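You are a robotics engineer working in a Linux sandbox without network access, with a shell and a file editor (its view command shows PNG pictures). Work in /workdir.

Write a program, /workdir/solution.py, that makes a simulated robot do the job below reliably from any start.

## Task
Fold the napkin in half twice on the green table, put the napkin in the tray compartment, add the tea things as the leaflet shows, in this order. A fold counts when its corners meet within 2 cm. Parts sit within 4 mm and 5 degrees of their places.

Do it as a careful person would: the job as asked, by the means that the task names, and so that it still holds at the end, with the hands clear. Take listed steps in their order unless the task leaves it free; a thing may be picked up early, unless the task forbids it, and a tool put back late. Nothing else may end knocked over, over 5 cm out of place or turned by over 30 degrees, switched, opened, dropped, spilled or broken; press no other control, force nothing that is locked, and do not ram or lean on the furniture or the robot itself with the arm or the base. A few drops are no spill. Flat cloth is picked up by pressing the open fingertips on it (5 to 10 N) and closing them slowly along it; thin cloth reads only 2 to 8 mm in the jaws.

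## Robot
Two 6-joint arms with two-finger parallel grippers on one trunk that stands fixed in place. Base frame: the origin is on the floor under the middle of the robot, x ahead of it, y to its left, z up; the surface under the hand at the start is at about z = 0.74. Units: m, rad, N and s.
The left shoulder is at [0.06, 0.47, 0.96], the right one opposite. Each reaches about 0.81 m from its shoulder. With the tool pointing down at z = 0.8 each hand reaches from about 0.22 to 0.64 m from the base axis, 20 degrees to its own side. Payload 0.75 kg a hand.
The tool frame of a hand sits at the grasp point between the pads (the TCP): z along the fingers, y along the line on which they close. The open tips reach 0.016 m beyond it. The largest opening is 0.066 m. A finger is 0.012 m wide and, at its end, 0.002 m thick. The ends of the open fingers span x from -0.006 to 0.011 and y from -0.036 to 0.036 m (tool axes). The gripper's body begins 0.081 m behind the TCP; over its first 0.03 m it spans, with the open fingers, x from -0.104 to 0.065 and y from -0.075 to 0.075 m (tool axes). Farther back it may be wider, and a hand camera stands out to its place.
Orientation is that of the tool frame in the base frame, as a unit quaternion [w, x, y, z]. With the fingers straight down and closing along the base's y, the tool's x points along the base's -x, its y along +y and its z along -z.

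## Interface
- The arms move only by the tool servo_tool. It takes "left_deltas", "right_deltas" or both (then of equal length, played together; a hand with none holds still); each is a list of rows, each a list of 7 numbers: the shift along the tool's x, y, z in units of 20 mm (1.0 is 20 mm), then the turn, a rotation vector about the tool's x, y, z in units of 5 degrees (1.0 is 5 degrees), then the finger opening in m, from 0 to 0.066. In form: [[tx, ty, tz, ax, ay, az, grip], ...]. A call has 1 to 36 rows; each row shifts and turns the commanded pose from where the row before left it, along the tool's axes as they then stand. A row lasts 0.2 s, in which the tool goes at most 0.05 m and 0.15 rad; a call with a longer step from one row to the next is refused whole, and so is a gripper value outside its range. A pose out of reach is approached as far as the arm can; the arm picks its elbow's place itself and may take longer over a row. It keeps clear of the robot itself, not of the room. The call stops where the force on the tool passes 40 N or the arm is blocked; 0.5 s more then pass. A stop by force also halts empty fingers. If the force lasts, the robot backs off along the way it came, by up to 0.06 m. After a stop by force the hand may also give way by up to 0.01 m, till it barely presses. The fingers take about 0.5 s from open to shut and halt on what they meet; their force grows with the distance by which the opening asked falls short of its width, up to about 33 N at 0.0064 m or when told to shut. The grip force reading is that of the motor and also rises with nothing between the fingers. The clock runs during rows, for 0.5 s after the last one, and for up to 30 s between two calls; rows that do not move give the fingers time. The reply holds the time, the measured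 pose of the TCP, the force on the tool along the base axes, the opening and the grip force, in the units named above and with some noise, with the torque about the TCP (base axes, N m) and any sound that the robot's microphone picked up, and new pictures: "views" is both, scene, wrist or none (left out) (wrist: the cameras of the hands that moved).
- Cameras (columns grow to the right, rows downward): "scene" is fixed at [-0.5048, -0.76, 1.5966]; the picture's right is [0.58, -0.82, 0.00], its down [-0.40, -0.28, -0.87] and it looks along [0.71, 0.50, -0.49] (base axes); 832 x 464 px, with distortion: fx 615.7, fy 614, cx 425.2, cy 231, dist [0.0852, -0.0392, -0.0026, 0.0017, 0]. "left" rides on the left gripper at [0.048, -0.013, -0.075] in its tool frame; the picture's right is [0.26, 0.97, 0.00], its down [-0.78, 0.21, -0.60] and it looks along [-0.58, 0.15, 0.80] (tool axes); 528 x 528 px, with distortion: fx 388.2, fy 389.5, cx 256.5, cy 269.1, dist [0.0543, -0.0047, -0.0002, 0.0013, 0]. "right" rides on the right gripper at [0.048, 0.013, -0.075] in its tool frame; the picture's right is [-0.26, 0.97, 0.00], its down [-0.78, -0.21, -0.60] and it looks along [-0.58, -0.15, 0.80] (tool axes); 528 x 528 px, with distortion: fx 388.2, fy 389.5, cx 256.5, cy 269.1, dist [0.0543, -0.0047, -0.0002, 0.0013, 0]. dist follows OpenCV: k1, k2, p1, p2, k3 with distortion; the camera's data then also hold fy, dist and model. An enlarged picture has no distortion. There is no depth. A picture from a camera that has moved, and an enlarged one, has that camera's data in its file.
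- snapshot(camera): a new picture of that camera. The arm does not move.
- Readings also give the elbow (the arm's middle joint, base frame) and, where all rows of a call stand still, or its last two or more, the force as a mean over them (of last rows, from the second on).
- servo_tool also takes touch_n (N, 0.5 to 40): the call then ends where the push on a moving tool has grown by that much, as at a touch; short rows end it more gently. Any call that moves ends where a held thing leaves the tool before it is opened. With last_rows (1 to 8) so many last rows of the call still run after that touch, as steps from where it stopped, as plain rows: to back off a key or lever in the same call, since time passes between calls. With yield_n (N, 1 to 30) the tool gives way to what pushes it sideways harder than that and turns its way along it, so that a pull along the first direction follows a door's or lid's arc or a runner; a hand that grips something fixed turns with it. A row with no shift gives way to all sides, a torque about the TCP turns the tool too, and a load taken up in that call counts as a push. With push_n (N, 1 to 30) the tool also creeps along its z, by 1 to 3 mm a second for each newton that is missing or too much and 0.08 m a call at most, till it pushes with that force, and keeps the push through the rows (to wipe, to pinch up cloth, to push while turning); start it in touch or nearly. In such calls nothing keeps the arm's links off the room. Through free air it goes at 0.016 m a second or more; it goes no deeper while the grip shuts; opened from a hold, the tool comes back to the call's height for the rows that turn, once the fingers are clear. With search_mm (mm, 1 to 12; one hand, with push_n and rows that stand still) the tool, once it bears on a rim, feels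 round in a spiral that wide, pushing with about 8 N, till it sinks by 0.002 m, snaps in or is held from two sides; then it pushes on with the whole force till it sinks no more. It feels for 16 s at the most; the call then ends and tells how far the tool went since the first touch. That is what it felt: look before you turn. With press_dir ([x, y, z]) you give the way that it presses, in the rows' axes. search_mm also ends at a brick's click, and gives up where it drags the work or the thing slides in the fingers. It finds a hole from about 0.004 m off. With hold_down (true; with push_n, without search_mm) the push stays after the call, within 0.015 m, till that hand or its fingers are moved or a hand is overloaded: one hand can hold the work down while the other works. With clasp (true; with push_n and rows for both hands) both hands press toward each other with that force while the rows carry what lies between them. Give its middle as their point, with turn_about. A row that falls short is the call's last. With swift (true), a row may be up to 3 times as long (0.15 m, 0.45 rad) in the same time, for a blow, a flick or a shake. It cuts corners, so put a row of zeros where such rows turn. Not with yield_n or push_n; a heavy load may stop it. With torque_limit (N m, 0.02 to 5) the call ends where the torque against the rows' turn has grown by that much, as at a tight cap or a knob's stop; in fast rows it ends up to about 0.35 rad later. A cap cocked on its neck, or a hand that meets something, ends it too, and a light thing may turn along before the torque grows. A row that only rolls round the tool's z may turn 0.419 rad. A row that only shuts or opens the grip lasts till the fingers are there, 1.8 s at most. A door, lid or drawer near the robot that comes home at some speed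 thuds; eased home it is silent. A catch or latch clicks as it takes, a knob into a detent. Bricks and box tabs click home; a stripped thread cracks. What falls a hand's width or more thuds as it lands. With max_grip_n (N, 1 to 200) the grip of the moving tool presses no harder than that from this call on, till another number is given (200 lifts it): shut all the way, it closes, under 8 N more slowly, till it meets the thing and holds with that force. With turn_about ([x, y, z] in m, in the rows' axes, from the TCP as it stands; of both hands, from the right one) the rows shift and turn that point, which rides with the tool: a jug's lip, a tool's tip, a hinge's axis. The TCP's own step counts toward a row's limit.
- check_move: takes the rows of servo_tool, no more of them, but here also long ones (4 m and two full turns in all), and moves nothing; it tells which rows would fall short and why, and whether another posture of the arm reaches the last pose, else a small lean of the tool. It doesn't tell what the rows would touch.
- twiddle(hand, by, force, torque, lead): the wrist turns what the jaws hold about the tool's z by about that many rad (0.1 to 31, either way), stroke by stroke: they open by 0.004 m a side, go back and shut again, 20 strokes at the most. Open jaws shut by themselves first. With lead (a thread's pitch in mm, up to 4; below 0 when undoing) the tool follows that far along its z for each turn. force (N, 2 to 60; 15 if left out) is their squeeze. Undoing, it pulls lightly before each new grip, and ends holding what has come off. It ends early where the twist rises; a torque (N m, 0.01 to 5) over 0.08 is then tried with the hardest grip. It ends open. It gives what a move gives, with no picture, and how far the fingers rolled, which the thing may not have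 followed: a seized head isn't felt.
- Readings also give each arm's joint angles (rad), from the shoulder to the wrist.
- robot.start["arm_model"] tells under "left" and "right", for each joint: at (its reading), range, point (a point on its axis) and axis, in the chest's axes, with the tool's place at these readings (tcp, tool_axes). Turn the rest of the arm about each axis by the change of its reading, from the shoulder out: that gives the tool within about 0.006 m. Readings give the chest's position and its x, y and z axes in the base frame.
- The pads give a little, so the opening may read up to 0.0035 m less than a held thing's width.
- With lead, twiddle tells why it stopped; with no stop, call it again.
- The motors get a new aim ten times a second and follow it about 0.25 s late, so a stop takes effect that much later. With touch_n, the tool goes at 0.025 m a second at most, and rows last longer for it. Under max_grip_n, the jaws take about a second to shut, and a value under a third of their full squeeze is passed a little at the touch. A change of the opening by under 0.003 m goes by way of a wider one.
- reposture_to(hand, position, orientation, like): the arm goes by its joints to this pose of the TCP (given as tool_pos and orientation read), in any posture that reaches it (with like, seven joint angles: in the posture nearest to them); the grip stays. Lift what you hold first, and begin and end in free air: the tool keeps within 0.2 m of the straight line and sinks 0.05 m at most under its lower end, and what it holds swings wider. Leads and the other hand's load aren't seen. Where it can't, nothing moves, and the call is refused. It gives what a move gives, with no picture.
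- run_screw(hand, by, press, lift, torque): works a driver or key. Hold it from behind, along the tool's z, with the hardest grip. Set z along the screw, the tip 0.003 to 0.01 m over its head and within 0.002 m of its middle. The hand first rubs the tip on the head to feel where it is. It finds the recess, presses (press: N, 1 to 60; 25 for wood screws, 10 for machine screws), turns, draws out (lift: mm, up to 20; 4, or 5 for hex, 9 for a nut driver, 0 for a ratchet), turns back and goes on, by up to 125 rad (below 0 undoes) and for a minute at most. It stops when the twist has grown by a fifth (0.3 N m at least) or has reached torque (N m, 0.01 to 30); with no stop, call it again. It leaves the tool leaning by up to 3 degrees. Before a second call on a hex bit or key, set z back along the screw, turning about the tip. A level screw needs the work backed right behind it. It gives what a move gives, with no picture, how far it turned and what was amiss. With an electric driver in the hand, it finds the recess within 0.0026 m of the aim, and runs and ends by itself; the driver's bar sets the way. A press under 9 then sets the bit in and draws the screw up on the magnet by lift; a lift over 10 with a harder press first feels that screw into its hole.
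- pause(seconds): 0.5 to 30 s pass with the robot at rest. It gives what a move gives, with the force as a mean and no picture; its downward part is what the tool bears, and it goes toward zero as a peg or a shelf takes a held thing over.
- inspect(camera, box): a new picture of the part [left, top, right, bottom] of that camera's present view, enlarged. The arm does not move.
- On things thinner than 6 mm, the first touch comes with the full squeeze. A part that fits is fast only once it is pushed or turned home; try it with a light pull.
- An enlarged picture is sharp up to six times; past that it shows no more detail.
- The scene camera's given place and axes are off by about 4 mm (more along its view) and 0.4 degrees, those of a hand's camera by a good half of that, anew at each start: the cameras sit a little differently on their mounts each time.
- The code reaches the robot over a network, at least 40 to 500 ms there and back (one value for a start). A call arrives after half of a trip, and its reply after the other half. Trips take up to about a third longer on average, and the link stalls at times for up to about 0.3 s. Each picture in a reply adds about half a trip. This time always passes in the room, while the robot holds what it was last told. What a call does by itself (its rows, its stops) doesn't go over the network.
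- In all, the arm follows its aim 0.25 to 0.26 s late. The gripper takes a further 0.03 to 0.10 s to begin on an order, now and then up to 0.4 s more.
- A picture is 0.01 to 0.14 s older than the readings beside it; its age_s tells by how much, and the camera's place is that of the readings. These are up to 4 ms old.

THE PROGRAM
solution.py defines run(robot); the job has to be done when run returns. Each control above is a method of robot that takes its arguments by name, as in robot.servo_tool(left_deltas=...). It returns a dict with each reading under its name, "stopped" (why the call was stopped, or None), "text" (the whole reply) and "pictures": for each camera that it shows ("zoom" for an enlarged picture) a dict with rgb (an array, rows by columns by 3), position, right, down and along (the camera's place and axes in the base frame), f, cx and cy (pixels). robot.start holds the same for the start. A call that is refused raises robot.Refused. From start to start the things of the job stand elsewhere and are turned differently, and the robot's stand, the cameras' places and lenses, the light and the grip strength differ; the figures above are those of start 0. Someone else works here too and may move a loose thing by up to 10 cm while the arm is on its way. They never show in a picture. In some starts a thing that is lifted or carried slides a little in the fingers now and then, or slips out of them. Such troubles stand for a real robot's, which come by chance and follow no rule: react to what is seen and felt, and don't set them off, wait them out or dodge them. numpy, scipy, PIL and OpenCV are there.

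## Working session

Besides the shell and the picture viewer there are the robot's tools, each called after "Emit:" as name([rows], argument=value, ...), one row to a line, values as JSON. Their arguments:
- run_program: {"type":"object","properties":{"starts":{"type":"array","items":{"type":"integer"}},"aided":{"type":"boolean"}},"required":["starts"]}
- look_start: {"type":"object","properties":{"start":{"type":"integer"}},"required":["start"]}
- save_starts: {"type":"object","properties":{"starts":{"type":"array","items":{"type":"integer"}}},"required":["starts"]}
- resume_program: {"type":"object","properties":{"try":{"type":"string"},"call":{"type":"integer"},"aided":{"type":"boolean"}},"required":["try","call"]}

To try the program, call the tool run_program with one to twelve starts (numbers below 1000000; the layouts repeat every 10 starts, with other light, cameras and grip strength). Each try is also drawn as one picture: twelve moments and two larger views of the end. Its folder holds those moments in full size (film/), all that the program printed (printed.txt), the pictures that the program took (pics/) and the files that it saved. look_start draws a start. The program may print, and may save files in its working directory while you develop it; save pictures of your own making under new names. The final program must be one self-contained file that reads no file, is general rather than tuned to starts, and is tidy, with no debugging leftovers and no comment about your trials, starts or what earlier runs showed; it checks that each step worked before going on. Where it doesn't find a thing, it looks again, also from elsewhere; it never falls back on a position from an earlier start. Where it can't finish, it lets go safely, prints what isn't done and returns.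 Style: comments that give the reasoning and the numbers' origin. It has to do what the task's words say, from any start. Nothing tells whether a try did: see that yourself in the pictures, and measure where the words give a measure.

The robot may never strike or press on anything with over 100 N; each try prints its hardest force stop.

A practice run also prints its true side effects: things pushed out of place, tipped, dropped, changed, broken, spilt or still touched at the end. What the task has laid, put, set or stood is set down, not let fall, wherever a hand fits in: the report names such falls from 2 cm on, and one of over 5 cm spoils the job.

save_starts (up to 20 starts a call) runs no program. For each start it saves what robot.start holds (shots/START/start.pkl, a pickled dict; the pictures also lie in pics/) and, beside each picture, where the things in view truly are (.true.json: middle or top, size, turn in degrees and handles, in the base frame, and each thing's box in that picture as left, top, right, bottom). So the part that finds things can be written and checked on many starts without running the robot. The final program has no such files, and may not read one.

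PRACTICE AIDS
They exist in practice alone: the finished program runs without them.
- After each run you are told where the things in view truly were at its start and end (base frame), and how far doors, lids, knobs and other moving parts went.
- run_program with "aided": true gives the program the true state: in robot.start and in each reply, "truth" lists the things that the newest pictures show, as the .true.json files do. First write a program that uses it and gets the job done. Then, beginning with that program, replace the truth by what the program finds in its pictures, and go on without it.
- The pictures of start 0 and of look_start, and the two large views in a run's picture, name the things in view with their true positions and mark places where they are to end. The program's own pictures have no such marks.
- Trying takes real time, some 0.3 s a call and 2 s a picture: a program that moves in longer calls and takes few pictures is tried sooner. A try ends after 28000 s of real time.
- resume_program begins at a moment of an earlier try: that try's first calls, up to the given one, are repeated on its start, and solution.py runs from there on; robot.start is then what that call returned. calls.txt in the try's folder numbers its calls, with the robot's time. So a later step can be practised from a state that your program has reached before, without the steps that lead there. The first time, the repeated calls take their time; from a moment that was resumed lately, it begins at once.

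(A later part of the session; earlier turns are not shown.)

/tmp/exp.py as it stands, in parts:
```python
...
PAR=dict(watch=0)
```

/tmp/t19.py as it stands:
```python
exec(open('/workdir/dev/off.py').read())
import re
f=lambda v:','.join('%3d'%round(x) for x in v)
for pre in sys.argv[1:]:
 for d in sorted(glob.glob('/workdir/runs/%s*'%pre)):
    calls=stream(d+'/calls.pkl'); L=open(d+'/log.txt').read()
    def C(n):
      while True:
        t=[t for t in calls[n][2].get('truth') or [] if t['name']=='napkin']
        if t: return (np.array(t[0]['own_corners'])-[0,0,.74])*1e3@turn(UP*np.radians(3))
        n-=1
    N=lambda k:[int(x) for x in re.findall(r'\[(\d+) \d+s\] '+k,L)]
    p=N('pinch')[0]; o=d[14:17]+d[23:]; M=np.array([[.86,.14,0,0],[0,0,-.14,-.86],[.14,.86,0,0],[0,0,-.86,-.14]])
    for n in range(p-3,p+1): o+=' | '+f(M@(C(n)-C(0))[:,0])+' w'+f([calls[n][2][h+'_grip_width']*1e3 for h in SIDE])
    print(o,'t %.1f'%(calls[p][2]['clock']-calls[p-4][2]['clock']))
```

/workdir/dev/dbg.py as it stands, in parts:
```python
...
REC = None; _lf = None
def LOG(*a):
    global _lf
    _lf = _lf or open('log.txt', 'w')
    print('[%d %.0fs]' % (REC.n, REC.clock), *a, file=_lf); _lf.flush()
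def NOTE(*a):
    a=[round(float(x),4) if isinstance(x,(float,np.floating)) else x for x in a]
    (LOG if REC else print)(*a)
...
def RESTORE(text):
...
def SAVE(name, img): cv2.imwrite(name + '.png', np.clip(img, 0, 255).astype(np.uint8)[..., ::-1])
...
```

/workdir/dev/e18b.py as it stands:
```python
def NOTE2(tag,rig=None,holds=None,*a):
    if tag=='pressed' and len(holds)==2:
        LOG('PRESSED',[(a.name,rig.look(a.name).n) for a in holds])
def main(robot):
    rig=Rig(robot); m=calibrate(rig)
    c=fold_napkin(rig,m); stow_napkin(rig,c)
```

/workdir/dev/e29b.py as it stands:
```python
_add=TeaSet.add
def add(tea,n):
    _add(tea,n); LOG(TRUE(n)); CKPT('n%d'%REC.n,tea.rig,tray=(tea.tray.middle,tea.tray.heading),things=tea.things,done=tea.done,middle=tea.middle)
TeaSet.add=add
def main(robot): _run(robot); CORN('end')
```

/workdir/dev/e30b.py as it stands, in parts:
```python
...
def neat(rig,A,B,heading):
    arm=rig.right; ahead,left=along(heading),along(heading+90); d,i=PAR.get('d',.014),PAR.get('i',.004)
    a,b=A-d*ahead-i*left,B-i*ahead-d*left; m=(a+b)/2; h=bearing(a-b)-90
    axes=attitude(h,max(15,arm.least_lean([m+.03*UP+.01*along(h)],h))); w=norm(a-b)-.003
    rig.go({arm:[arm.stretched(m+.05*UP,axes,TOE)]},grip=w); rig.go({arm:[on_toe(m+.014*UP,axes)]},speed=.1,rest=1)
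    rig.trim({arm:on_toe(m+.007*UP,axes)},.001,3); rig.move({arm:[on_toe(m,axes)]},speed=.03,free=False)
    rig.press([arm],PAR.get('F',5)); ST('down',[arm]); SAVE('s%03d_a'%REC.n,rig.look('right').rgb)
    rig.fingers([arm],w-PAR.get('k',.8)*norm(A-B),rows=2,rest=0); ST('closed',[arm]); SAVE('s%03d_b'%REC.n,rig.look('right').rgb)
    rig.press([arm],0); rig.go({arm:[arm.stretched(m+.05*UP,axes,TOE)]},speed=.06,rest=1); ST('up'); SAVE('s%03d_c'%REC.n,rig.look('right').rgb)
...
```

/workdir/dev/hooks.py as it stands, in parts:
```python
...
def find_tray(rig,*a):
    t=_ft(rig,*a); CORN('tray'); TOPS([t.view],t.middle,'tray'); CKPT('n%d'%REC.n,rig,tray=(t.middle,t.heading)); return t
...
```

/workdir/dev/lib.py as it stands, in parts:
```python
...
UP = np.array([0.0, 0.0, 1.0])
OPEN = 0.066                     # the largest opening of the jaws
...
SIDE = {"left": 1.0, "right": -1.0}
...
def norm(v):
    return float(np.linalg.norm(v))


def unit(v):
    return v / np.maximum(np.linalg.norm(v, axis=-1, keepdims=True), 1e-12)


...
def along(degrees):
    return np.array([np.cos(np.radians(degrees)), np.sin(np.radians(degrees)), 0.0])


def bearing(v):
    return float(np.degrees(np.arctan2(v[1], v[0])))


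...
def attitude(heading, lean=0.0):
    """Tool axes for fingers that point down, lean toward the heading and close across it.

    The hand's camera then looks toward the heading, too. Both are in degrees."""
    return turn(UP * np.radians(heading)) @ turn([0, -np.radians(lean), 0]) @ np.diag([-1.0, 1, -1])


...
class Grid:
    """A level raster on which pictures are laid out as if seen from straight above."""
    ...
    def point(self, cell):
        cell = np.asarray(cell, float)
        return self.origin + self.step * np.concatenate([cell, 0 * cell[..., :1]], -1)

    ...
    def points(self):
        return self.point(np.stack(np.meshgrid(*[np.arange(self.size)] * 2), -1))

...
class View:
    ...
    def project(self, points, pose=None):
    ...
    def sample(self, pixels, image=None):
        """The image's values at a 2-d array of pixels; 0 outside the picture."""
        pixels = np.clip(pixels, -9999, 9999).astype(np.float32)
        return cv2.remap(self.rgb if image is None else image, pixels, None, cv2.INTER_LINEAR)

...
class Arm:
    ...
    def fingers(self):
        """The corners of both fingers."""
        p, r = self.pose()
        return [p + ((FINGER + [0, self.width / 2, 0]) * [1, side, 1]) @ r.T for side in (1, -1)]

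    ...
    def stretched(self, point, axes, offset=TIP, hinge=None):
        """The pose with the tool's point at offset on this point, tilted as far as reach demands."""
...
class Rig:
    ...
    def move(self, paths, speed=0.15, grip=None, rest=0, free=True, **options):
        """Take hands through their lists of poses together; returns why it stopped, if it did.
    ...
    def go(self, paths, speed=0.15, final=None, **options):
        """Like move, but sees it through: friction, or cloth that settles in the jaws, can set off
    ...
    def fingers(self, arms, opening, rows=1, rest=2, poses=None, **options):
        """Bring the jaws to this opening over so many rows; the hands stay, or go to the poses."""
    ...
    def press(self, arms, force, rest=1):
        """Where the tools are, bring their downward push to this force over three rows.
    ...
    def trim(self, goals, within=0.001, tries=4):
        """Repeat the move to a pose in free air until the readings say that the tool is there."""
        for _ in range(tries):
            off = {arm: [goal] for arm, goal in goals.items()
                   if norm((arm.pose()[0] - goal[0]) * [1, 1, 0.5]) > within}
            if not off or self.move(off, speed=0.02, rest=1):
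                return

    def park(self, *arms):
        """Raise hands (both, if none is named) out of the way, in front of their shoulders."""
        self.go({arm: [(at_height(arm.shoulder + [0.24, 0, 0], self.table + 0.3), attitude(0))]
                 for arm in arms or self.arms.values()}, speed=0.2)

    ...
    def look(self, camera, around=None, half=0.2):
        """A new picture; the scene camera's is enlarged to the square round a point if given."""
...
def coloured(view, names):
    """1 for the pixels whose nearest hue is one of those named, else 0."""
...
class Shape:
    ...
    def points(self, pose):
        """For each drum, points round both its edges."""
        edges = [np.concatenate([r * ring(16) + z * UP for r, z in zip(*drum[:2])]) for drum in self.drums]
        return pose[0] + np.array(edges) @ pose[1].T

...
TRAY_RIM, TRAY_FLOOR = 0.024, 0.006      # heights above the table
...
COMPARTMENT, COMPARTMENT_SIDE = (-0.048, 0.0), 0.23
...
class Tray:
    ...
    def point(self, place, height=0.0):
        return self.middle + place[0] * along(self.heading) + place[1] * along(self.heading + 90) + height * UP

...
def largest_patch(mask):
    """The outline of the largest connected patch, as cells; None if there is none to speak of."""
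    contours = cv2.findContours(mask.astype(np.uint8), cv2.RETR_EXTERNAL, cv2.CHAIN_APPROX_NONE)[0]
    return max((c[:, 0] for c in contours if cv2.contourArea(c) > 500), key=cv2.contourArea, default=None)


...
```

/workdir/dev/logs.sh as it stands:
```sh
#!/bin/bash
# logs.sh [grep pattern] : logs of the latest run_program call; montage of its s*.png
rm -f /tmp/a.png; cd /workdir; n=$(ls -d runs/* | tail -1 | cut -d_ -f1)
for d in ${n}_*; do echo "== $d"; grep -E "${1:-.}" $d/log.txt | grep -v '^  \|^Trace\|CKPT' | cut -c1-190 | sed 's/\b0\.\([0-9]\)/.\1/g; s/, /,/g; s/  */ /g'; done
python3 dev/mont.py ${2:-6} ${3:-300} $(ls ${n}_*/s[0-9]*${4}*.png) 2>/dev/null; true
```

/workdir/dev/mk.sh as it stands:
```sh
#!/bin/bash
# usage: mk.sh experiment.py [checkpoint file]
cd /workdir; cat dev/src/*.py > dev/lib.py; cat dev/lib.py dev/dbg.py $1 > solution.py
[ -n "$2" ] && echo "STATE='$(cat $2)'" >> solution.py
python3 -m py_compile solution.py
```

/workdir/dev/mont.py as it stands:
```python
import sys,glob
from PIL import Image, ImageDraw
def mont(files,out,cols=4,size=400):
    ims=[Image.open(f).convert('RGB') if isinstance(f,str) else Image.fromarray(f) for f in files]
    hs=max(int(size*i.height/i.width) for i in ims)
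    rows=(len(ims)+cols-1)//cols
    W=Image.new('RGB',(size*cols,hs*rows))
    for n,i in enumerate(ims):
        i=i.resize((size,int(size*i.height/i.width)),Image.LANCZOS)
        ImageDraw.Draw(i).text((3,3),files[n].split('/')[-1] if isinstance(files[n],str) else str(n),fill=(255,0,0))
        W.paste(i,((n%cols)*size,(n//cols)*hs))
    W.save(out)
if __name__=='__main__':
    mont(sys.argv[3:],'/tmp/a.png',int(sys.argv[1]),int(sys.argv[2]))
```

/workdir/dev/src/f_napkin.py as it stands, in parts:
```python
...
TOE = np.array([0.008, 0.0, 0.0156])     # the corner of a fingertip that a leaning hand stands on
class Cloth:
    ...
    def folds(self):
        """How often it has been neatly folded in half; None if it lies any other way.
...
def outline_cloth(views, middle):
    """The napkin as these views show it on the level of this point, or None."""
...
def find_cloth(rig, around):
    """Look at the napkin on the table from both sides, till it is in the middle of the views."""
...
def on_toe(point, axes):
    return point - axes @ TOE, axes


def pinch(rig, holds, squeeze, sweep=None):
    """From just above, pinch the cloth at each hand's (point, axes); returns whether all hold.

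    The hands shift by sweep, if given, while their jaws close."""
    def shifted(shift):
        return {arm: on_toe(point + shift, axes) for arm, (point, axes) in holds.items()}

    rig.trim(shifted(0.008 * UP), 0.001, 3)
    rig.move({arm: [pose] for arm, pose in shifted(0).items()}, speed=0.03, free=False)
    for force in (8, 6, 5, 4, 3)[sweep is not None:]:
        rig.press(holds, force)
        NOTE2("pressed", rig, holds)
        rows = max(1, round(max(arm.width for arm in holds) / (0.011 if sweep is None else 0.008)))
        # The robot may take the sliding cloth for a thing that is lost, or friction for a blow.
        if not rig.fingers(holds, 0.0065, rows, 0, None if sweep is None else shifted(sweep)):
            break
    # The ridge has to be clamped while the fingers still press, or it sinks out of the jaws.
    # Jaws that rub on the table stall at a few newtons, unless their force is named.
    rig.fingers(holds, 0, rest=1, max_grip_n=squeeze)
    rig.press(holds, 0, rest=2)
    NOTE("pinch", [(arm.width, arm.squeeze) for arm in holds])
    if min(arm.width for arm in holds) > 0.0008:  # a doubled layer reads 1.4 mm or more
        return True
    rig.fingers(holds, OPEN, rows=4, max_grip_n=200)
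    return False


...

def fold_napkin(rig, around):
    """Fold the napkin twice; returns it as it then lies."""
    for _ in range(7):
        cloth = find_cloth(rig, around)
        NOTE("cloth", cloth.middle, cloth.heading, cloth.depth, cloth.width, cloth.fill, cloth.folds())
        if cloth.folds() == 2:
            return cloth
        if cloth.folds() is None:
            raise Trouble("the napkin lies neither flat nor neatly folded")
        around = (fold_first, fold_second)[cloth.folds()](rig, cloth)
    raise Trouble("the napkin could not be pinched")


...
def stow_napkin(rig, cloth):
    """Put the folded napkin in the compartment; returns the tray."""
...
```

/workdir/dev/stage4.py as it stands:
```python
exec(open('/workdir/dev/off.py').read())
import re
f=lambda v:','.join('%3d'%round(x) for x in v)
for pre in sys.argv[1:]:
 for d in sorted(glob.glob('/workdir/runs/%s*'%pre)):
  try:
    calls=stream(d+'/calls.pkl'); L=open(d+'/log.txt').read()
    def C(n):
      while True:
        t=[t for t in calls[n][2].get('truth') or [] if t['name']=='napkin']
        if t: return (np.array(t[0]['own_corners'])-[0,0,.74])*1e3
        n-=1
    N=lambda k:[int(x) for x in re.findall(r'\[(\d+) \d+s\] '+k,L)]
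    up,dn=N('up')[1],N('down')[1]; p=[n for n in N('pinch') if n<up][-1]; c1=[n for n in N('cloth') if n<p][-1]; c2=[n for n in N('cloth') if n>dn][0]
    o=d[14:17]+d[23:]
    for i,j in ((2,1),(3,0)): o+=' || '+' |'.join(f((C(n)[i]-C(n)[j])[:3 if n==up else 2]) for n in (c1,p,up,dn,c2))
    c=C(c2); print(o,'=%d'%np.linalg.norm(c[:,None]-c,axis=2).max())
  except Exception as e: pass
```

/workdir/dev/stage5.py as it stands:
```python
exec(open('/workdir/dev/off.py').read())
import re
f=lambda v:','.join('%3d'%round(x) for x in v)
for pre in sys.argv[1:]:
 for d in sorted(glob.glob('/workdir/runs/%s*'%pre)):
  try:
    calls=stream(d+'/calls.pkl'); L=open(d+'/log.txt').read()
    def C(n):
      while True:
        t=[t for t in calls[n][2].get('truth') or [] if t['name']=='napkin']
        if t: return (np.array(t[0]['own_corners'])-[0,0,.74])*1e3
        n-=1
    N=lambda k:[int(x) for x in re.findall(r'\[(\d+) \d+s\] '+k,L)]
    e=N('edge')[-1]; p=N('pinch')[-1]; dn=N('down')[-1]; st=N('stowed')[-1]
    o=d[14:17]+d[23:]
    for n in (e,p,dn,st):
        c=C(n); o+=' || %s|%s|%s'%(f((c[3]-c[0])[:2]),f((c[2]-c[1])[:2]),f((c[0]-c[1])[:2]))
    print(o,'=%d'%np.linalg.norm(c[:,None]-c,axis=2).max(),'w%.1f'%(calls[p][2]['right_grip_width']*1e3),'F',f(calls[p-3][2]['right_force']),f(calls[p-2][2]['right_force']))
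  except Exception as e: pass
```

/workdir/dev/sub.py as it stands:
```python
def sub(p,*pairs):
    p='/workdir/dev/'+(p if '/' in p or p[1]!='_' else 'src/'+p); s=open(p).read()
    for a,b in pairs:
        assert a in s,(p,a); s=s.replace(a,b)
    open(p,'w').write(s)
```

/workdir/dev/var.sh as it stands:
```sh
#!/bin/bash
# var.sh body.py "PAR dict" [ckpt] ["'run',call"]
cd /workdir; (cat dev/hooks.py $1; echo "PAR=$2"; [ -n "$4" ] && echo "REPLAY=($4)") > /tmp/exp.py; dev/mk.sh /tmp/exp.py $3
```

Emit:
run_program(starts=[40,41,42,43,44,45,46,47,48,49], aided=true)

```text
start 40: the program ran to its end; ended at 190 s after 92 calls; force stops 0; side effects: none; picture: runs/059_start40/film.png
truly, at the start (base frame, m): napkin middle [0.474, 0.04, 0.74], its own corners [[0.306, 0.191, 0.74], [0.323, -0.128, 0.74], [0.642, -0.112, 0.74], [0.625, 0.208, 0.74]], 100% lying open; green table top [0.614, 0.0, 0.74], turned -90.0 degrees; tray compartment top [0.418, -0.315, 0.746], turned -90.0 degrees; pink tea beaker middle [0.648, 0.395, 0.785], turned -105.0 degrees; steel tea strainer middle [0.472, 0.388, 0.773], turned -102.0 degrees; panda lid middle [0.336, 0.433, 0.759], turned -76.0 degrees; green tea caddy middle [0.578, 0.281, 0.771], turned -62.0 degrees; yellow sugar pot middle [0.427, 0.282, 0.766], turned -114.0 degrees; yellow sugar lid middle [0.343, 0.269, 0.755], turned -60.0 degrees; bamboo tea tray middle [0.466, -0.315, 0.752], turned -90.0 degrees
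truly, at the end (base frame, m): napkin middle [0.409, -0.32, 0.749], its own corners [[0.475, -0.237, 0.747], [0.481, -0.247, 0.747], [0.481, -0.247, 0.746], [0.486, -0.251, 0.747]], 21% lying open; green table top [0.614, 0.0, 0.74], turned -90.0 degrees; tray compartment top [0.418, -0.315, 0.746], turned -90.0 degrees; pink tea beaker middle [0.648, 0.395, 0.785], turned -105.0 degrees; steel tea strainer middle [0.472, 0.388, 0.773], turned -102.0 degrees; panda lid middle [0.336, 0.433, 0.759], turned -76.0 degrees; green tea caddy middle [0.578, 0.281, 0.771], turned -62.0 degrees; yellow sugar pot middle [0.427, 0.282, 0.766], turned -114.0 degrees; yellow sugar lid middle [0.343, 0.269, 0.755], turned -60.0 degrees; bamboo tea tray middle [0.466, -0.315, 0.752], turned -90.0 degrees

start 41: the program ran to its end; ended at 187 s after 90 calls; force stops 0; side effects: none; picture: runs/059_start41/film.png
truly, at the start (base frame, m): napkin middle [0.474, 0.04, 0.74], its own corners [[0.306, 0.191, 0.74], [0.323, -0.128, 0.74], [0.642, -0.112, 0.74], [0.625, 0.208, 0.74]], 100% lying open; green table top [0.614, 0.0, 0.74], turned -90.0 degrees; tray compartment top [0.418, -0.315, 0.746], turned -90.0 degrees; pink tea beaker middle [0.69, 0.318, 0.785], turned -56.0 degrees; steel tea strainer middle [0.537, 0.449, 0.773], turned -92.0 degrees; panda lid middle [0.315, 0.407, 0.759], turned -72.0 degrees; green tea caddy middle [0.692, 0.175, 0.771], turned -94.0 degrees; yellow sugar pot middle [0.556, 0.322, 0.766], turned -77.0 degrees; yellow sugar lid middle [0.475, 0.317, 0.755], turned -106.0 degrees; bamboo tea tray middle [0.466, -0.315, 0.752], turned -90.0 degrees
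truly, at the end (base frame, m): napkin middle [0.402, -0.313, 0.749], its own corners [[0.467, -0.227, 0.748], [0.469, -0.235, 0.746], [0.465, -0.234, 0.746], [0.467, -0.233, 0.748]], 21% lying open; green table top [0.614, 0.0, 0.74], turned -90.0 degrees; tray compartment top [0.418, -0.315, 0.746], turned -90.0 degrees; pink tea beaker middle [0.69, 0.318, 0.785], turned -56.0 degrees; steel tea strainer middle [0.537, 0.449, 0.773], turned -92.0 degrees; panda lid middle [0.315, 0.407, 0.759], turned -72.0 degrees; green tea caddy middle [0.692, 0.175, 0.771], turned -94.0 degrees; yellow sugar pot middle [0.556, 0.322, 0.766], turned -77.0 degrees; yellow sugar lid middle [0.475, 0.317, 0.755], turned -106.0 degrees; bamboo tea tray middle [0.466, -0.315, 0.752], turned -90.0 degrees

start 42: the program ran to its end; ended at 171 s after 90 calls; force stops 0; side effects: none; picture: runs/059_start42/film.png
truly, at the start (base frame, m): napkin middle [0.474, 0.04, 0.74], its own corners [[0.306, 0.191, 0.74], [0.323, -0.128, 0.74], [0.642, -0.111, 0.74], [0.625, 0.208, 0.74]], 100% lying open; green table top [0.614, 0.0, 0.74], turned -90.0 degrees; tray compartment top [0.418, -0.315, 0.746], turned -90.0 degrees; pink tea beaker middle [0.648, 0.398, 0.785], turned -102.0 degrees; steel tea strainer middle [0.431, 0.388, 0.773], turned -56.0 degrees; panda lid middle [0.322, 0.419, 0.759], turned -69.0 degrees; green tea caddy middle [0.679, 0.177, 0.771], turned -85.0 degrees; yellow sugar pot middle [0.558, 0.32, 0.766], turned -127.0 degrees; yellow sugar lid middle [0.328, 0.297, 0.755], turned -123.0 degrees; pink sticker tin middle [0.384, 1.035, 0.748], turned -6.0 degrees
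truly, at the end (base frame, m): napkin middle [0.401, -0.311, 0.752], its own corners [[0.47, -0.233, 0.747], [0.47, -0.245, 0.747], [0.467, -0.232, 0.746], [0.483, -0.252, 0.746]], 19% lying open; green table top [0.614, 0.0, 0.74], turned -90.0 degrees; tray compartment top [0.418, -0.315, 0.746], turned -90.0 degrees; pink tea beaker middle [0.648, 0.398, 0.785], turned -102.0 degrees; steel tea strainer middle [0.431, 0.388, 0.773], turned -56.0 degrees; green tea caddy middle [0.679, 0.177, 0.771], turned -85.0 degrees; yellow sugar pot middle [0.558, 0.32, 0.766], turned -127.0 degrees; yellow sugar lid middle [0.328, 0.297, 0.755], turned -123.0 degrees; bamboo tea tray middle [0.466, -0.315, 0.752], turned -90.0 degrees

start 43: the program ran to its end; ended at 154 s after 89 calls; force stops 0; side effects: none; picture: runs/059_start43/film.png
truly, at the start (base frame, m): napkin middle [0.474, 0.04, 0.74], its own corners [[0.306, 0.191, 0.74], [0.323, -0.128, 0.74], [0.642, -0.112, 0.74], [0.625, 0.208, 0.74]], 100% lying open; green table top [0.614, 0.0, 0.74], turned -90.0 degrees; tray compartment top [0.418, -0.315, 0.746], turned -90.0 degrees; pink tea beaker middle [0.556, 0.407, 0.785], turned -96.0 degrees; steel tea strainer middle [0.455, 0.405, 0.773], turned -81.0 degrees; panda lid middle [0.361, 0.439, 0.759], turned -78.0 degrees; green tea caddy middle [0.702, 0.286, 0.771], turned -100.0 degrees; yellow sugar pot middle [0.455, 0.327, 0.766], turned -74.0 degrees; yellow sugar lid middle [0.329, 0.306, 0.755], turned -61.0 degrees
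truly, at the end (base frame, m): napkin middle [0.405, -0.321, 0.75], its own corners [[0.453, -0.227, 0.75], [0.469, -0.244, 0.747], [0.474, -0.242, 0.746], [0.464, -0.235, 0.748]], 21% lying open; green table top [0.614, 0.0, 0.74], turned -90.0 degrees; tray compartment top [0.418, -0.315, 0.746], turned -90.0 degrees; pink tea beaker middle [0.556, 0.407, 0.785], turned -96.0 degrees; steel tea strainer middle [0.455, 0.405, 0.773], turned -81.0 degrees; panda lid middle [0.361, 0.439, 0.759], turned -78.0 degrees; yellow sugar pot middle [0.455, 0.327, 0.766], turned -74.0 degrees; yellow sugar lid middle [0.329, 0.306, 0.755], turned -61.0 degrees; bamboo tea tray middle [0.466, -0.315, 0.752], turned -90.0 degrees

start 44: the program ran to its end; ended at 176 s after 88 calls; force stops 0; side effects: none; picture: runs/059_start44/film.png
truly, at the start (base frame, m): napkin middle [0.474, 0.04, 0.74], its own corners [[0.306, 0.191, 0.74], [0.323, -0.128, 0.74], [0.642, -0.112, 0.74], [0.625, 0.208, 0.74]], 100% lying open; green table top [0.614, 0.0, 0.74], turned -90.0 degrees; tray compartment top [0.418, -0.315, 0.746], turned -90.0 degrees; pink tea beaker middle [0.71, 0.292, 0.785], turned -128.0 degrees; steel tea strainer middle [0.466, 0.376, 0.773], turned -95.0 degrees; panda lid middle [0.334, 0.383, 0.759], turned -76.0 degrees; green tea caddy middle [0.618, 0.296, 0.771], turned -114.0 degrees; yellow sugar pot middle [0.498, 0.294, 0.766], turned -117.0 degrees; yellow sugar lid middle [0.408, 0.267, 0.755], turned -85.0 degrees; bamboo tea tray middle [0.466, -0.315, 0.752], turned -90.0 degrees; pink sticker tin middle [0.384, 1.035, 0.748], turned -6.0 degrees; yellow crayon pack middle [0.524, 1.03, 0.748], turned 5.0 degrees
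truly, at the end (base frame, m): napkin middle [0.402, -0.318, 0.75], its own corners [[0.463, -0.234, 0.748], [0.467, -0.241, 0.747], [0.47, -0.237, 0.746], [0.466, -0.24, 0.748]], 20% lying open; green table top [0.614, 0.0, 0.74], turned -90.0 degrees; tray compartment top [0.418, -0.315, 0.746], turned -90.0 degrees; pink tea beaker middle [0.71, 0.292, 0.785], turned -128.0 degrees; steel tea strainer middle [0.466, 0.376, 0.773], turned -95.0 degrees; panda lid middle [0.334, 0.383, 0.759], turned -76.0 degrees; yellow sugar pot middle [0.498, 0.294, 0.766], turned -117.0 degrees; yellow sugar lid middle [0.408, 0.267, 0.755], turned -85.0 degrees; bamboo tea tray middle [0.466, -0.315, 0.752], turned -90.0 degrees

start 45: the program ran to its end; ended at 199 s after 89 calls; force stops 0; side effects: none; picture: runs/059_start45/film.png
truly, at the start (base frame, m): napkin middle [0.474, 0.04, 0.74], its own corners [[0.306, 0.191, 0.74], [0.323, -0.128, 0.74], [0.642, -0.111, 0.74], [0.625, 0.208, 0.74]], 100% lying open; green table top [0.614, 0.0, 0.74], turned -90.0 degrees; tray compartment top [0.418, -0.315, 0.746], turned -90.0 degrees; pink tea beaker middle [0.688, 0.424, 0.785], turned -65.0 degrees; steel tea strainer middle [0.447, 0.383, 0.773], turned -95.0 degrees; panda lid middle [0.341, 0.453, 0.759], turned -100.0 degrees; green tea caddy middle [0.634, 0.325, 0.771], turned -69.0 degrees; yellow sugar pot middle [0.551, 0.292, 0.766], turned -106.0 degrees; yellow sugar lid middle [0.313, 0.313, 0.755], turned -55.0 degrees; bamboo tea tray middle [0.466, -0.315, 0.752], turned -90.0 degrees
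truly, at the end (base frame, m): napkin middle [0.403, -0.318, 0.749], its own corners [[0.476, -0.242, 0.747], [0.459, -0.229, 0.747], [0.467, -0.238, 0.746], [0.467, -0.238, 0.747]], 22% lying open; green table top [0.614, 0.0, 0.74], turned -90.0 degrees; tray compartment top [0.418, -0.315, 0.746], turned -90.0 degrees; pink tea beaker middle [0.688, 0.424, 0.785], turned -65.0 degrees; steel tea strainer middle [0.447, 0.383, 0.773], turned -95.0 degrees; panda lid middle [0.341, 0.453, 0.759], turned -100.0 degrees; green tea caddy middle [0.634, 0.325, 0.771], turned -69.0 degrees; yellow sugar pot middle [0.551, 0.292, 0.766], turned -106.0 degrees; yellow sugar lid middle [0.313, 0.313, 0.755], turned -55.0 degrees; bamboo tea tray middle [0.466, -0.315, 0.752], turned -90.0 degrees

start 46: the program ran to its end; ended at 189 s after 90 calls; force stops 0; side effects: none; picture: runs/059_start46/film.png
truly, at the start (base frame, m): napkin middle [0.474, 0.04, 0.74], its own corners [[0.306, 0.191, 0.74], [0.323, -0.128, 0.74], [0.642, -0.112, 0.74], [0.625, 0.208, 0.74]], 100% lying open; green table top [0.614, 0.0, 0.74], turned -90.0 degrees; tray compartment top [0.418, -0.315, 0.746], turned -90.0 degrees; pink tea beaker middle [0.613, 0.382, 0.785], turned -85.0 degrees; steel tea strainer middle [0.499, 0.394, 0.773], turned -53.0 degrees; panda lid middle [0.314, 0.399, 0.759], turned -66.0 degrees; green tea caddy middle [0.637, 0.272, 0.771], turned -109.0 degrees; yellow sugar pot middle [0.549, 0.305, 0.766], turned -92.0 degrees; yellow sugar lid middle [0.319, 0.262, 0.755], turned -98.0 degrees; bamboo tea tray middle [0.466, -0.315, 0.752], turned -90.0 degrees
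truly, at the end (base frame, m): napkin middle [0.404, -0.321, 0.751], its own corners [[0.453, -0.228, 0.747], [0.466, -0.242, 0.747], [0.461, -0.236, 0.746], [0.461, -0.238, 0.748]], 20% lying open; green table top [0.614, 0.0, 0.74], turned -90.0 degrees; tray compartment top [0.418, -0.315, 0.746], turned -90.0 degrees; steel tea strainer middle [0.499, 0.394, 0.773], turned -53.0 degrees; panda lid middle [0.314, 0.399, 0.759], turned -66.0 degrees; green tea caddy middle [0.637, 0.272, 0.771], turned -109.0 degrees; yellow sugar lid middle [0.319, 0.262, 0.755], turned -98.0 degrees; bamboo tea tray middle [0.466, -0.315, 0.752], turned -90.0 degrees

start 47: the program ran to its end; ended at 185 s after 90 calls; force stops 0; side effects: none; picture: runs/059_start47/film.png
truly, at the start (base frame, m): napkin middle [0.474, 0.04, 0.74], its own corners [[0.306, 0.191, 0.74], [0.323, -0.128, 0.74], [0.642, -0.112, 0.74], [0.625, 0.208, 0.74]], 100% lying open; green table top [0.614, 0.0, 0.74], turned -90.0 degrees; tray compartment top [0.418, -0.315, 0.746], turned -90.0 degrees; pink tea beaker middle [0.653, 0.32, 0.785], turned -66.0 degrees; steel tea strainer middle [0.476, 0.462, 0.773], turned -65.0 degrees; panda lid middle [0.352, 0.458, 0.759], turned -77.0 degrees; green tea caddy middle [0.695, 0.218, 0.771], turned -115.0 degrees; yellow sugar pot middle [0.521, 0.311, 0.766], turned -124.0 degrees; yellow sugar lid middle [0.407, 0.279, 0.755], turned -113.0 degrees; bamboo tea tray middle [0.466, -0.315, 0.752], turned -90.0 degrees
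truly, at the end (base frame, m): napkin middle [0.407, -0.323, 0.749], its own corners [[0.464, -0.236, 0.751], [0.479, -0.251, 0.747], [0.472, -0.243, 0.746], [0.476, -0.249, 0.747]], 20% lying open; green table top [0.614, 0.0, 0.74], turned -90.0 degrees; tray compartment top [0.418, -0.315, 0.746], turned -90.0 degrees; pink tea beaker middle [0.653, 0.32, 0.785], turned -66.0 degrees; steel tea strainer middle [0.476, 0.462, 0.773], turned -65.0 degrees; panda lid middle [0.352, 0.458, 0.759], turned -77.0 degrees; green tea caddy middle [0.695, 0.218, 0.771], turned -115.0 degrees; yellow sugar lid middle [0.407, 0.279, 0.755], turned -113.0 degrees; bamboo tea tray middle [0.466, -0.315, 0.752], turned -90.0 degrees

start 48: the program ran to its end; ended at 165 s after 90 calls; force stops 0; side effects: none; picture: runs/059_start48/film.png
truly, at the start (base frame, m): napkin middle [0.524, 0.04, 0.74], its own corners [[0.356, 0.191, 0.74], [0.373, -0.128, 0.74], [0.692, -0.112, 0.74], [0.675, 0.208, 0.74]], 100% lying open; green table top [0.664, 0.0, 0.74], turned -90.0 degrees; tray compartment top [0.468, -0.315, 0.746], turned -90.0 degrees; pink tea beaker middle [0.713, 0.334, 0.785], turned -111.0 degrees; steel tea strainer middle [0.618, 0.33, 0.773], turned -75.0 degrees; panda lid middle [0.391, 0.447, 0.759], turned -68.0 degrees; green tea caddy middle [0.643, 0.245, 0.771], turned -85.0 degrees; yellow sugar pot middle [0.53, 0.33, 0.766], turned -115.0 degrees; yellow sugar lid middle [0.438, 0.332, 0.755], turned -86.0 degrees; bamboo tea tray middle [0.516, -0.315, 0.752], turned -90.0 degrees
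truly, at the end (base frame, m): napkin middle [0.459, -0.321, 0.749], its own corners [[0.51, -0.229, 0.75], [0.525, -0.247, 0.747], [0.524, -0.245, 0.746], [0.518, -0.236, 0.749]], 21% lying open; green table top [0.664, 0.0, 0.74], turned -90.0 degrees; tray compartment top [0.468, -0.315, 0.746], turned -90.0 degrees; pink tea beaker middle [0.713, 0.334, 0.785], turned -111.0 degrees; steel tea strainer middle [0.618, 0.33, 0.773], turned -75.0 degrees; panda lid middle [0.391, 0.447, 0.759], turned -68.0 degrees; green tea caddy middle [0.643, 0.245, 0.771], turned -85.0 degrees; yellow sugar pot middle [0.53, 0.33, 0.766], turned -115.0 degrees; yellow sugar lid middle [0.438, 0.332, 0.755], turned -86.0 degrees; bamboo tea tray middle [0.516, -0.315, 0.752], turned -90.0 degrees

start 49: the program ran to its end; ended at 164 s after 91 calls; force stops 0; side effects: none; picture: runs/059_start49/film.png
truly, at the start (base frame, m): napkin middle [0.474, 0.04, 0.74], its own corners [[0.306, 0.191, 0.74], [0.323, -0.128, 0.74], [0.642, -0.112, 0.74], [0.625, 0.208, 0.74]], 100% lying open; green table top [0.614, 0.0, 0.74], turned -90.0 degrees; tray compartment top [0.418, -0.315, 0.746], turned -90.0 degrees; pink tea beaker middle [0.564, 0.424, 0.785], turned -96.0 degrees; steel tea strainer middle [0.458, 0.449, 0.773], turned -102.0 degrees; panda lid middle [0.45, 0.297, 0.759], turned -70.0 degrees; green tea caddy middle [0.674, 0.174, 0.771], turned -107.0 degrees; yellow sugar pot middle [0.569, 0.339, 0.766], turned -99.0 degrees; yellow sugar lid middle [0.317, 0.316, 0.755], turned -110.0 degrees; bamboo tea tray middle [0.466, -0.315, 0.752], turned -90.0 degrees
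truly, at the end (base frame, m): napkin middle [0.403, -0.318, 0.751], its own corners [[0.47, -0.239, 0.751], [0.475, -0.248, 0.75], [0.468, -0.241, 0.746], [0.477, -0.246, 0.752]], 19% lying open; green table top [0.614, 0.0, 0.74], turned -90.0 degrees; tray compartment top [0.418, -0.315, 0.746], turned -90.0 degrees; pink tea beaker middle [0.564, 0.424, 0.785], turned -96.0 degrees; steel tea strainer middle [0.458, 0.449, 0.773], turned -102.0 degrees; panda lid middle [0.45, 0.297, 0.759], turned -70.0 degrees; green tea caddy middle [0.674, 0.174, 0.771], turned -107.0 degrees; yellow sugar pot middle [0.569, 0.339, 0.766], turned -99.0 degrees; yellow sugar lid middle [0.317, 0.316, 0.755], turned -110.0 degrees; bamboo tea tray middle [0.466, -0.315, 0.752], turned -90.0 degrees
```

```bash
cd /workdir; python3 dev/stage4.py 059; python3 dev/stage5.py 059; sed -i 's/C(n)-C(p-5)/C(n)-C(0)/' /tmp/t19.py; python3 /tmp/t19.py 059 | cut -c1-5,33-120
```

```text
05940 ||  -8, -7 | -7, -8 | -6, -7, -7 | -3,  1 | -3,  1 ||   6, -7 |  3, -5 | 10, 11, 16 |  8, -9 |  7,-10 =12
05941 ||  -6, -5 | -6, -8 | -4, -5, -4 | -5,  1 | -4,  1 ||   2, -5 | -1, -4 | -1,  2,  7 |  0, -5 | -1, -5 =6
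05942 ||   0, -5 | -1, -7 | -3,-10, -8 | -1,  5 | -1,  5 ||   5, -4 |  7,-10 | 13,  2, 19 | 13,-16 | 11,-15 =19
05943 ||   3, -3 |  5, -2 |  3,-12, -1 |  5,  1 |  5,  0 ||   6, -4 |  5, -5 |  8, 21, 11 | 12, -9 | 11, -9 =27
05944 ||   4, -1 |  4, -3 |  3, -6, -3 |  4,  1 |  5,  1 ||   3, -1 |  3, -6 |  6, 23, 16 |  9, -9 |  8, -9 =13
05945 ||  -1,  2 |  2,  2 |  4,  0,  6 |  7, -8 |  7, -9 ||  -7,  2 |-11,  5 |-12, 28, -6 |-11,  6 |-11,  7 =20
05946 || -11,-10 |-12,-12 |-10, -1, -9 | -9,  4 | -9,  4 ||   9, -9 |  6, -6 |  8,  9, 14 |  9,-12 |  9,-11 =14
05947 ||  -5, -5 | -7,-11 | -6,-11, -8 | -3,  4 | -3,  3 ||   8, -5 |  5, -6 | 11, -3, 13 | 11,-11 | 10,-11 =23
05948 ||  -2, -5 | -2, -3 |  1, -1,  0 | -1,  0 | -1,  0 ||   6, -4 |  6, -6 | 12,  9, 13 |  9, -8 |  8, -7 =24
05949 ||  -8, -7 | -9,-10 | -8,-26, -5 | -6,  5 | -6,  4 ||   8, -7 |  6, -6 |  9,  1, 10 |  7, -8 |  7, -8 =13
05940 ||   7,-10| -3,  1| -6, 10 ||   8,-11| -2,  1| -5,  9 ||  11,-14| -1,  0| -6,  9 ||  11,-14|  0,  0| -6, 10 =17 w2.3 F  -2, -2,  7  -8,-11,  6
05941 ||  -1, -5| -4,  1| -1,  6 ||  -3, -3| -4,  1| -2,  8 ||   0, -6| -4,  2| -2,  9 ||   0, -6| -4,  1| -2,  8 =8 w2.1 F  -6, -5, 14  -7,-11, 12
05942 ||  11,-15| -1,  5| -3, 12 ||  13,-16|  0,  5| -4, 12 ||  12,-19| -4, 13|  0, 11 ||  13,-19| -3, 13|  0, 12 =25 w2.4 F   0, -1, 11  -4, -7,  9
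05943 ||  11, -9|  5,  0|-16, 17 ||  10, -8|  5,  0|-17, 18 ||  11, -9|  5,  1|-17, 17 ||  11, -8|  5,  2|-16, 17 =26 w2.2 F   5,  7, 15  -6, -9,  8
05944 ||   8, -9|  5,  1| -5,  9 ||   4, -5|  6,  1| -5,  8 ||   3, -5|  3,  4| -4,  7 ||   3, -6|  3,  4| -4,  7 =8 w2.4 F  -4, -5, 10  -6,-11, 11
05945 || -11,  7|  7, -9| 16,-13 || -11,  7|  6, -9| 17,-13 || -10,  4|  8, -9| 17,-13 ||  -9,  4|  8, -9| 17,-13 =21 w2.0 F   1,  2, 14  -6,-10,  8
05946 ||   9,-11| -9,  4| -6, 11 ||   8, -9| -8,  4| -7, 11 ||   8,-11| -5,  6|-14, 15 ||   8,-10| -5,  6|-13, 14 =19 w2.2 F   2,  1, 15  -8,-11, 11
05947 ||  10,-11| -3,  3|-16, 17 ||  10,-11| -2,  3|-16, 18 ||  12,-12| -7,  8|-15, 14 ||  12,-13| -7,  8|-15, 15 =21 w2.3 F  -6, -7, 10  -7,-10, 10
05948 ||   8, -7| -1,  0|-15, 19 ||   6, -4|  0,  0|-16, 19 ||   8, -7| -2,  2|-15, 17 ||   8, -7| -1,  2|-15, 18 =23 w2.2 F   7,  8, 14  -9,-12, 10
05949 ||   7, -8| -6,  4| -7, 12 ||   7, -8| -6,  5| -8, 10 ||   7, -6| -7,  7| -4,  7 ||   7, -7| -7,  7| -5,  9 =11 w2.2 F  -5, -8, 14  -6,-11, 12Traceback (most recent call last):
  File "/tmp/t19.py", line 14, in <module>
    for n in range(p-3,p+1): o+=' | '+f(M@(C(n)-C(0))[:,0])+' w'+f([calls[n][2][h+'_grip_width']*1e3 for h in SIDE])
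                                                                    ~~~~~~~~~~~^^^^^^^^^^^^^^^^^
KeyError: 'left_grip_width'
```

```bash
cd /workdir; sed -i "s/max(15,arm.least_lean/max(PAR.get('lean',15),arm.least_lean/" dev/e30b.py; dev/var.sh dev/e30b.py "dict(off=np.array([-.002,0,0]),h=-1,i=0.0,d=.006,lean=30,F=4)" runs/054_start44/ckpt_n69.txt
```

```text
(no output)
```

Emit:
resume_program(try="054_start44", call=69, aided=true)

```text
start 44: the program ran to its end; ended at 173 s after 24 calls; force stops 0; side effects: none; picture: runs/060_start44/film.png
truly, at the start (base frame, m): napkin middle [0.474, 0.04, 0.74], its own corners [[0.306, 0.191, 0.74], [0.323, -0.128, 0.74], [0.642, -0.112, 0.74], [0.625, 0.208, 0.74]], 100% lying open; green table top [0.614, 0.0, 0.74], turned -90.0 degrees; tray compartment top [0.418, -0.315, 0.746], turned -90.0 degrees; pink tea beaker middle [0.71, 0.292, 0.785], turned -128.0 degrees; steel tea strainer middle [0.466, 0.376, 0.773], turned -95.0 degrees; panda lid middle [0.334, 0.383, 0.759], turned -76.0 degrees; green tea caddy middle [0.618, 0.296, 0.771], turned -114.0 degrees; yellow sugar pot middle [0.498, 0.294, 0.766], turned -117.0 degrees; yellow sugar lid middle [0.408, 0.267, 0.755], turned -85.0 degrees; bamboo tea tray middle [0.466, -0.315, 0.752], turned -90.0 degrees; pink sticker tin middle [0.384, 1.035, 0.748], turned -6.0 degrees; yellow crayon pack middle [0.524, 1.03, 0.748], turned 5.0 degrees
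truly, at the end (base frame, m): napkin middle [0.383, -0.024, 0.744], its own corners [[0.449, 0.045, 0.741], [0.451, 0.046, 0.74], [0.452, 0.046, 0.74], [0.448, 0.041, 0.743]], 21% lying open; green table top [0.614, 0.0, 0.74], turned -90.0 degrees; tray compartment top [0.418, -0.315, 0.746], turned -90.0 degrees; pink tea beaker middle [0.71, 0.292, 0.785], turned -128.0 degrees; steel tea strainer middle [0.466, 0.376, 0.773], turned -95.0 degrees; green tea caddy middle [0.618, 0.296, 0.771], turned -114.0 degrees; yellow sugar pot middle [0.498, 0.294, 0.766], turned -117.0 degrees; yellow sugar lid middle [0.408, 0.267, 0.755], turned -85.0 degrees; bamboo tea tray middle [0.466, -0.315, 0.752], turned -90.0 degrees
```

```bash
cd /workdir; dev/logs.sh . 3 420
```

```text
== runs/060_start44
[70 142s] ST start 448,42,2 | 454,42,1 | 440,53,1 | 455,40,0 =19
[75 151s] ST down 25.7/0 449,43,7 | 454,44,1 | 441,55,0 | 456,41,0 =20
[77 153s] ST closed 8.8/0 444,43,3 | 447,46,0 | 447,48,0 | 450,46,0 =7
[80 157s] ST up 444,42,3 | 448,45,1 | 446,49,0 | 452,44,0 =8
[87 166s] ST down 13.1/0 445,43,3 | 449,46,0 | 447,51,0 | 454,45,0 =9
[89 168s] ST closed 7.0/0 448,43,3 | 449,46,1 | 451,47,0 | 451,48,0 =6
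[92 172s] ST up 448,41,3 | 449,45,1 | 451,46,0 | 452,46,0 =7
[93 172s] real time 134.2550458908081 cpu .970884892
```

View /tmp/a.png

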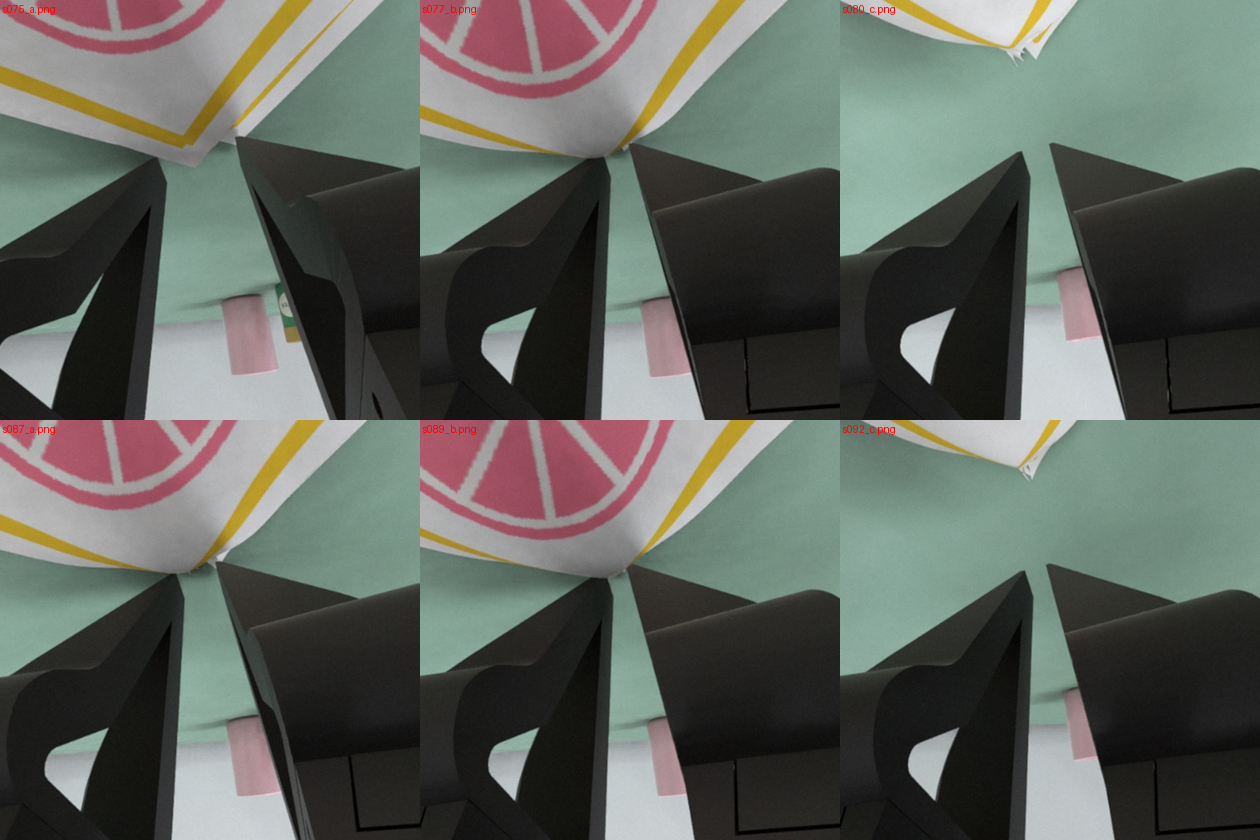

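```bash
cd /workdir/dev; python3 - <<'E'
from sub import sub
sub('f_napkin.py',
('''def pinch(rig, holds, squeeze, sweep=None):''','''def touch_down(rig, holds):
    """From just above, set each hand's toes on its (point, axes), without a push."""
    rig.trim({arm: on_toe(point + 0.008 * UP, axes) for arm, (point, axes) in holds.items()}, 0.001, 3)
    rig.move({arm: [on_toe(*hold)] for arm, hold in holds.items()}, speed=0.03, free=False)


def pinch(rig, holds, squeeze, sweep=None):'''),
('''    def shifted(shift):
        return {arm: on_toe(point + shift, axes) for arm, (point, axes) in holds.items()}

    rig.trim(shifted(0.008 * UP), 0.001, 3)
    rig.move({arm: [pose] for arm, pose in shifted(0).items()}, speed=0.03, free=False)
''','''    swept = None if sweep is None else {arm: on_toe(point + sweep, axes) for arm, (point, axes) in holds.items()}
    touch_down(rig, holds)
'''),
('''        NOTE2("pressed", rig, holds)
''',''),
('rows, 0, None if sweep is None else shifted(sweep)):','rows, 0, swept):'),
('''def fold_napkin(rig, around):''','''def outermost_corners(view, around, heading):
    """Of the napkin's corners near a point, the two farthest to the left and right of the heading."""
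    grid = Grid(around, 0.045, 0.0004)
    pixels = view.project(grid.points())
    cloth = np.uint8(cv2.GaussianBlur(view.sample(pixels, coloured(view, "table wood")), (0, 0), 1) < 0.5)
    seen = np.uint8(view.sample(pixels, view.clear) > 0.99)
    outline = largest_patch(cloth * seen)
    if outline is None:
        return None
    # Round a point of a hem, half is cloth; round a corner, only a quarter.
    disc = grid.disc(0.008)
    share = cv2.filter2D(np.float32(cloth | 1 - seen), -1, disc / disc.sum())
    corners = grid.point(outline[share[outline[:, 1], outline[:, 0]] < 0.41])
    order = np.argsort(corners @ along(heading + 90))
    return (corners[order[-3:]].mean(0), corners[order[:3]].mean(0)) if len(order) else None


def square_corners(rig, cloth):
    """Where the four layers have fanned out, slide their corners together.

    Returns how far apart they lay at each look."""
    arm, heading, gaps = rig.right, cloth.heading + 45, []
    middle = cloth.outline[np.argmax(cloth.outline @ along(heading))]
    while True:
        axes = attitude(heading, 30)
        rig.go({arm: [arm.stretched(middle - 0.05 * axes[:, 2], axes, TOE)]}, grip=OPEN, rest=2)
        corners = outermost_corners(rig.look(arm.name), middle, heading)
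        if corners is None:
            return gaps
        gaps.append(norm(corners[0] - corners[1]))
        NOTE("corners", corners[0], corners[1], gaps[-1])
        if gaps[-1] < 0.015 or len(gaps) > 3:
            return gaps
        # Each toe stands on the very hem beside its corner, where no other layer lies under it.
        left, right = corners[0] - 0.006 * cloth.ahead, corners[1] - 0.006 * cloth.left
        middle, opening = (left + right) / 2, norm(left - right) - 0.003
        axes = arm.stretched(middle + 0.014 * UP, attitude(bearing(left - right) - 90, 30), TOE, unit(left - right))[1]
        rig.go({arm: [on_toe(middle + 0.014 * UP, axes)]}, speed=0.1, grip=opening, rest=1)
        touch_down(rig, {arm: (middle, axes)})
        rig.press([arm], 4)
        NOTE2("squaring", rig, "a")
        rig.fingers([arm], opening - 0.8 * gaps[-1], rows=2, rest=0)
        NOTE2("squaring", rig, "b")
        rig.press([arm], 0)
        rig.go({arm: [on_toe(middle + 0.02 * UP, axes)]}, speed=0.06)


def fold_napkin(rig, around):'''))
E
cat >> hooks.py <<'E'
def CC(): return (np.array(REC.truth['napkin']['own_corners'])-[0,0,.74])*1e3
def ST(tag,holds=()):
    if 'napkin' in REC.truth: c=CC(); LOG('ST',tag,' '.join('%.1f'%(a.width*1e3) for a in holds),' | '.join('%d,%d,%d'%tuple(x) for x in c[[3,0,1,2]].round()),'=%d'%np.linalg.norm(c[:,None]-c,axis=2).max())
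def NOTE2(tag,rig=None,x=None,*a):
    if isinstance(tag,str) and tag=='squaring':
        ST(x,[rig.right])
        if PAR.get('pic') and x=='a': SAVE('s%03d_k%s'%(REC.n,x),rig.look('right').rgb[40:360,100:420])
_oc=outermost_corners
def outermost_corners(view,*a):
    r=_oc(view,*a); ST('look'); im=view.rgb.copy()
    for p in r or []: cv2.circle(im,tuple(int(x) for x in view.project(p).round()),3,(255,0,0),-1)
    SAVE('s%03d_k'%REC.n,im[100:460,80:440]); return r
E
sed -i '/^def NOTE2/d' e29b.py; sed -i '1,3d' e18b.py; cat > e33b.py <<'E'
def main(robot):
    rig,ex=RESTORE(STATE); c=outline_cloth([rig.look(h) for h in SIDE],ex['middle']); rig.park(rig.left)
    if len(square_corners(rig,c))>1: c=find_cloth(rig,c.middle); LOG('cloth',c.heading,c.depth,c.width,c.fill,c.folds())
    t=stow_napkin(rig,c); c=outline_cloth([t.view],t.point(COMPARTMENT,TRAY_FLOOR))
    if len(square_corners(rig,c))>1: find_tray(rig,t)
E
cd ..; for s in 42 43 45 47 48; do ls runs/059_start$s/ckpt* | sed 's/.*ckpt_//' | tr '\n' ' '; echo; done
```

```text
n25.txt n47.txt n72.txt n75.txt n90.txt 
n25.txt n47.txt n72.txt n75.txt n89.txt 
n25.txt n46.txt n72.txt n75.txt n89.txt 
n25.txt n47.txt n71.txt n74.txt n90.txt 
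n25.txt n47.txt n73.txt n76.txt n90.txt 
```

```bash
cd /workdir; dev/var.sh dev/e33b.py "dict(pic=1)" runs/059_start43/ckpt_n72.txt
```

```text
(no output)
```

Emit:
resume_program(try="059_start43", call=72, aided=true)

```text
start 43: the program ran to its end; ended at 236 s after 85 calls; force stops 0; side effects: none; picture: runs/061_start43/film.png
truly, at the start (base frame, m): napkin middle [0.474, 0.04, 0.74], its own corners [[0.306, 0.191, 0.74], [0.323, -0.128, 0.74], [0.642, -0.112, 0.74], [0.625, 0.208, 0.74]], 100% lying open; green table top [0.614, 0.0, 0.74], turned -90.0 degrees; tray compartment top [0.418, -0.315, 0.746], turned -90.0 degrees; pink tea beaker middle [0.556, 0.407, 0.785], turned -96.0 degrees; steel tea strainer middle [0.455, 0.405, 0.773], turned -81.0 degrees; panda lid middle [0.361, 0.439, 0.759], turned -78.0 degrees; green tea caddy middle [0.702, 0.286, 0.771], turned -100.0 degrees; yellow sugar pot middle [0.455, 0.327, 0.766], turned -74.0 degrees; yellow sugar lid middle [0.329, 0.306, 0.755], turned -61.0 degrees
truly, at the end (base frame, m): napkin middle [0.404, -0.308, 0.75], its own corners [[0.437, -0.218, 0.748], [0.448, -0.223, 0.746], [0.45, -0.221, 0.746], [0.448, -0.224, 0.747]], 20% lying open; green table top [0.614, 0.0, 0.74], turned -90.0 degrees; tray compartment top [0.418, -0.315, 0.746], turned -90.0 degrees; pink tea beaker middle [0.556, 0.407, 0.785], turned -96.0 degrees; steel tea strainer middle [0.455, 0.405, 0.773], turned -81.0 degrees; panda lid middle [0.361, 0.439, 0.759], turned -78.0 degrees; yellow sugar pot middle [0.455, 0.327, 0.766], turned -74.0 degrees; yellow sugar lid middle [0.329, 0.306, 0.755], turned -61.0 degrees; bamboo tea tray middle [0.466, -0.315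, 0.752], turned -90.0 degrees
```

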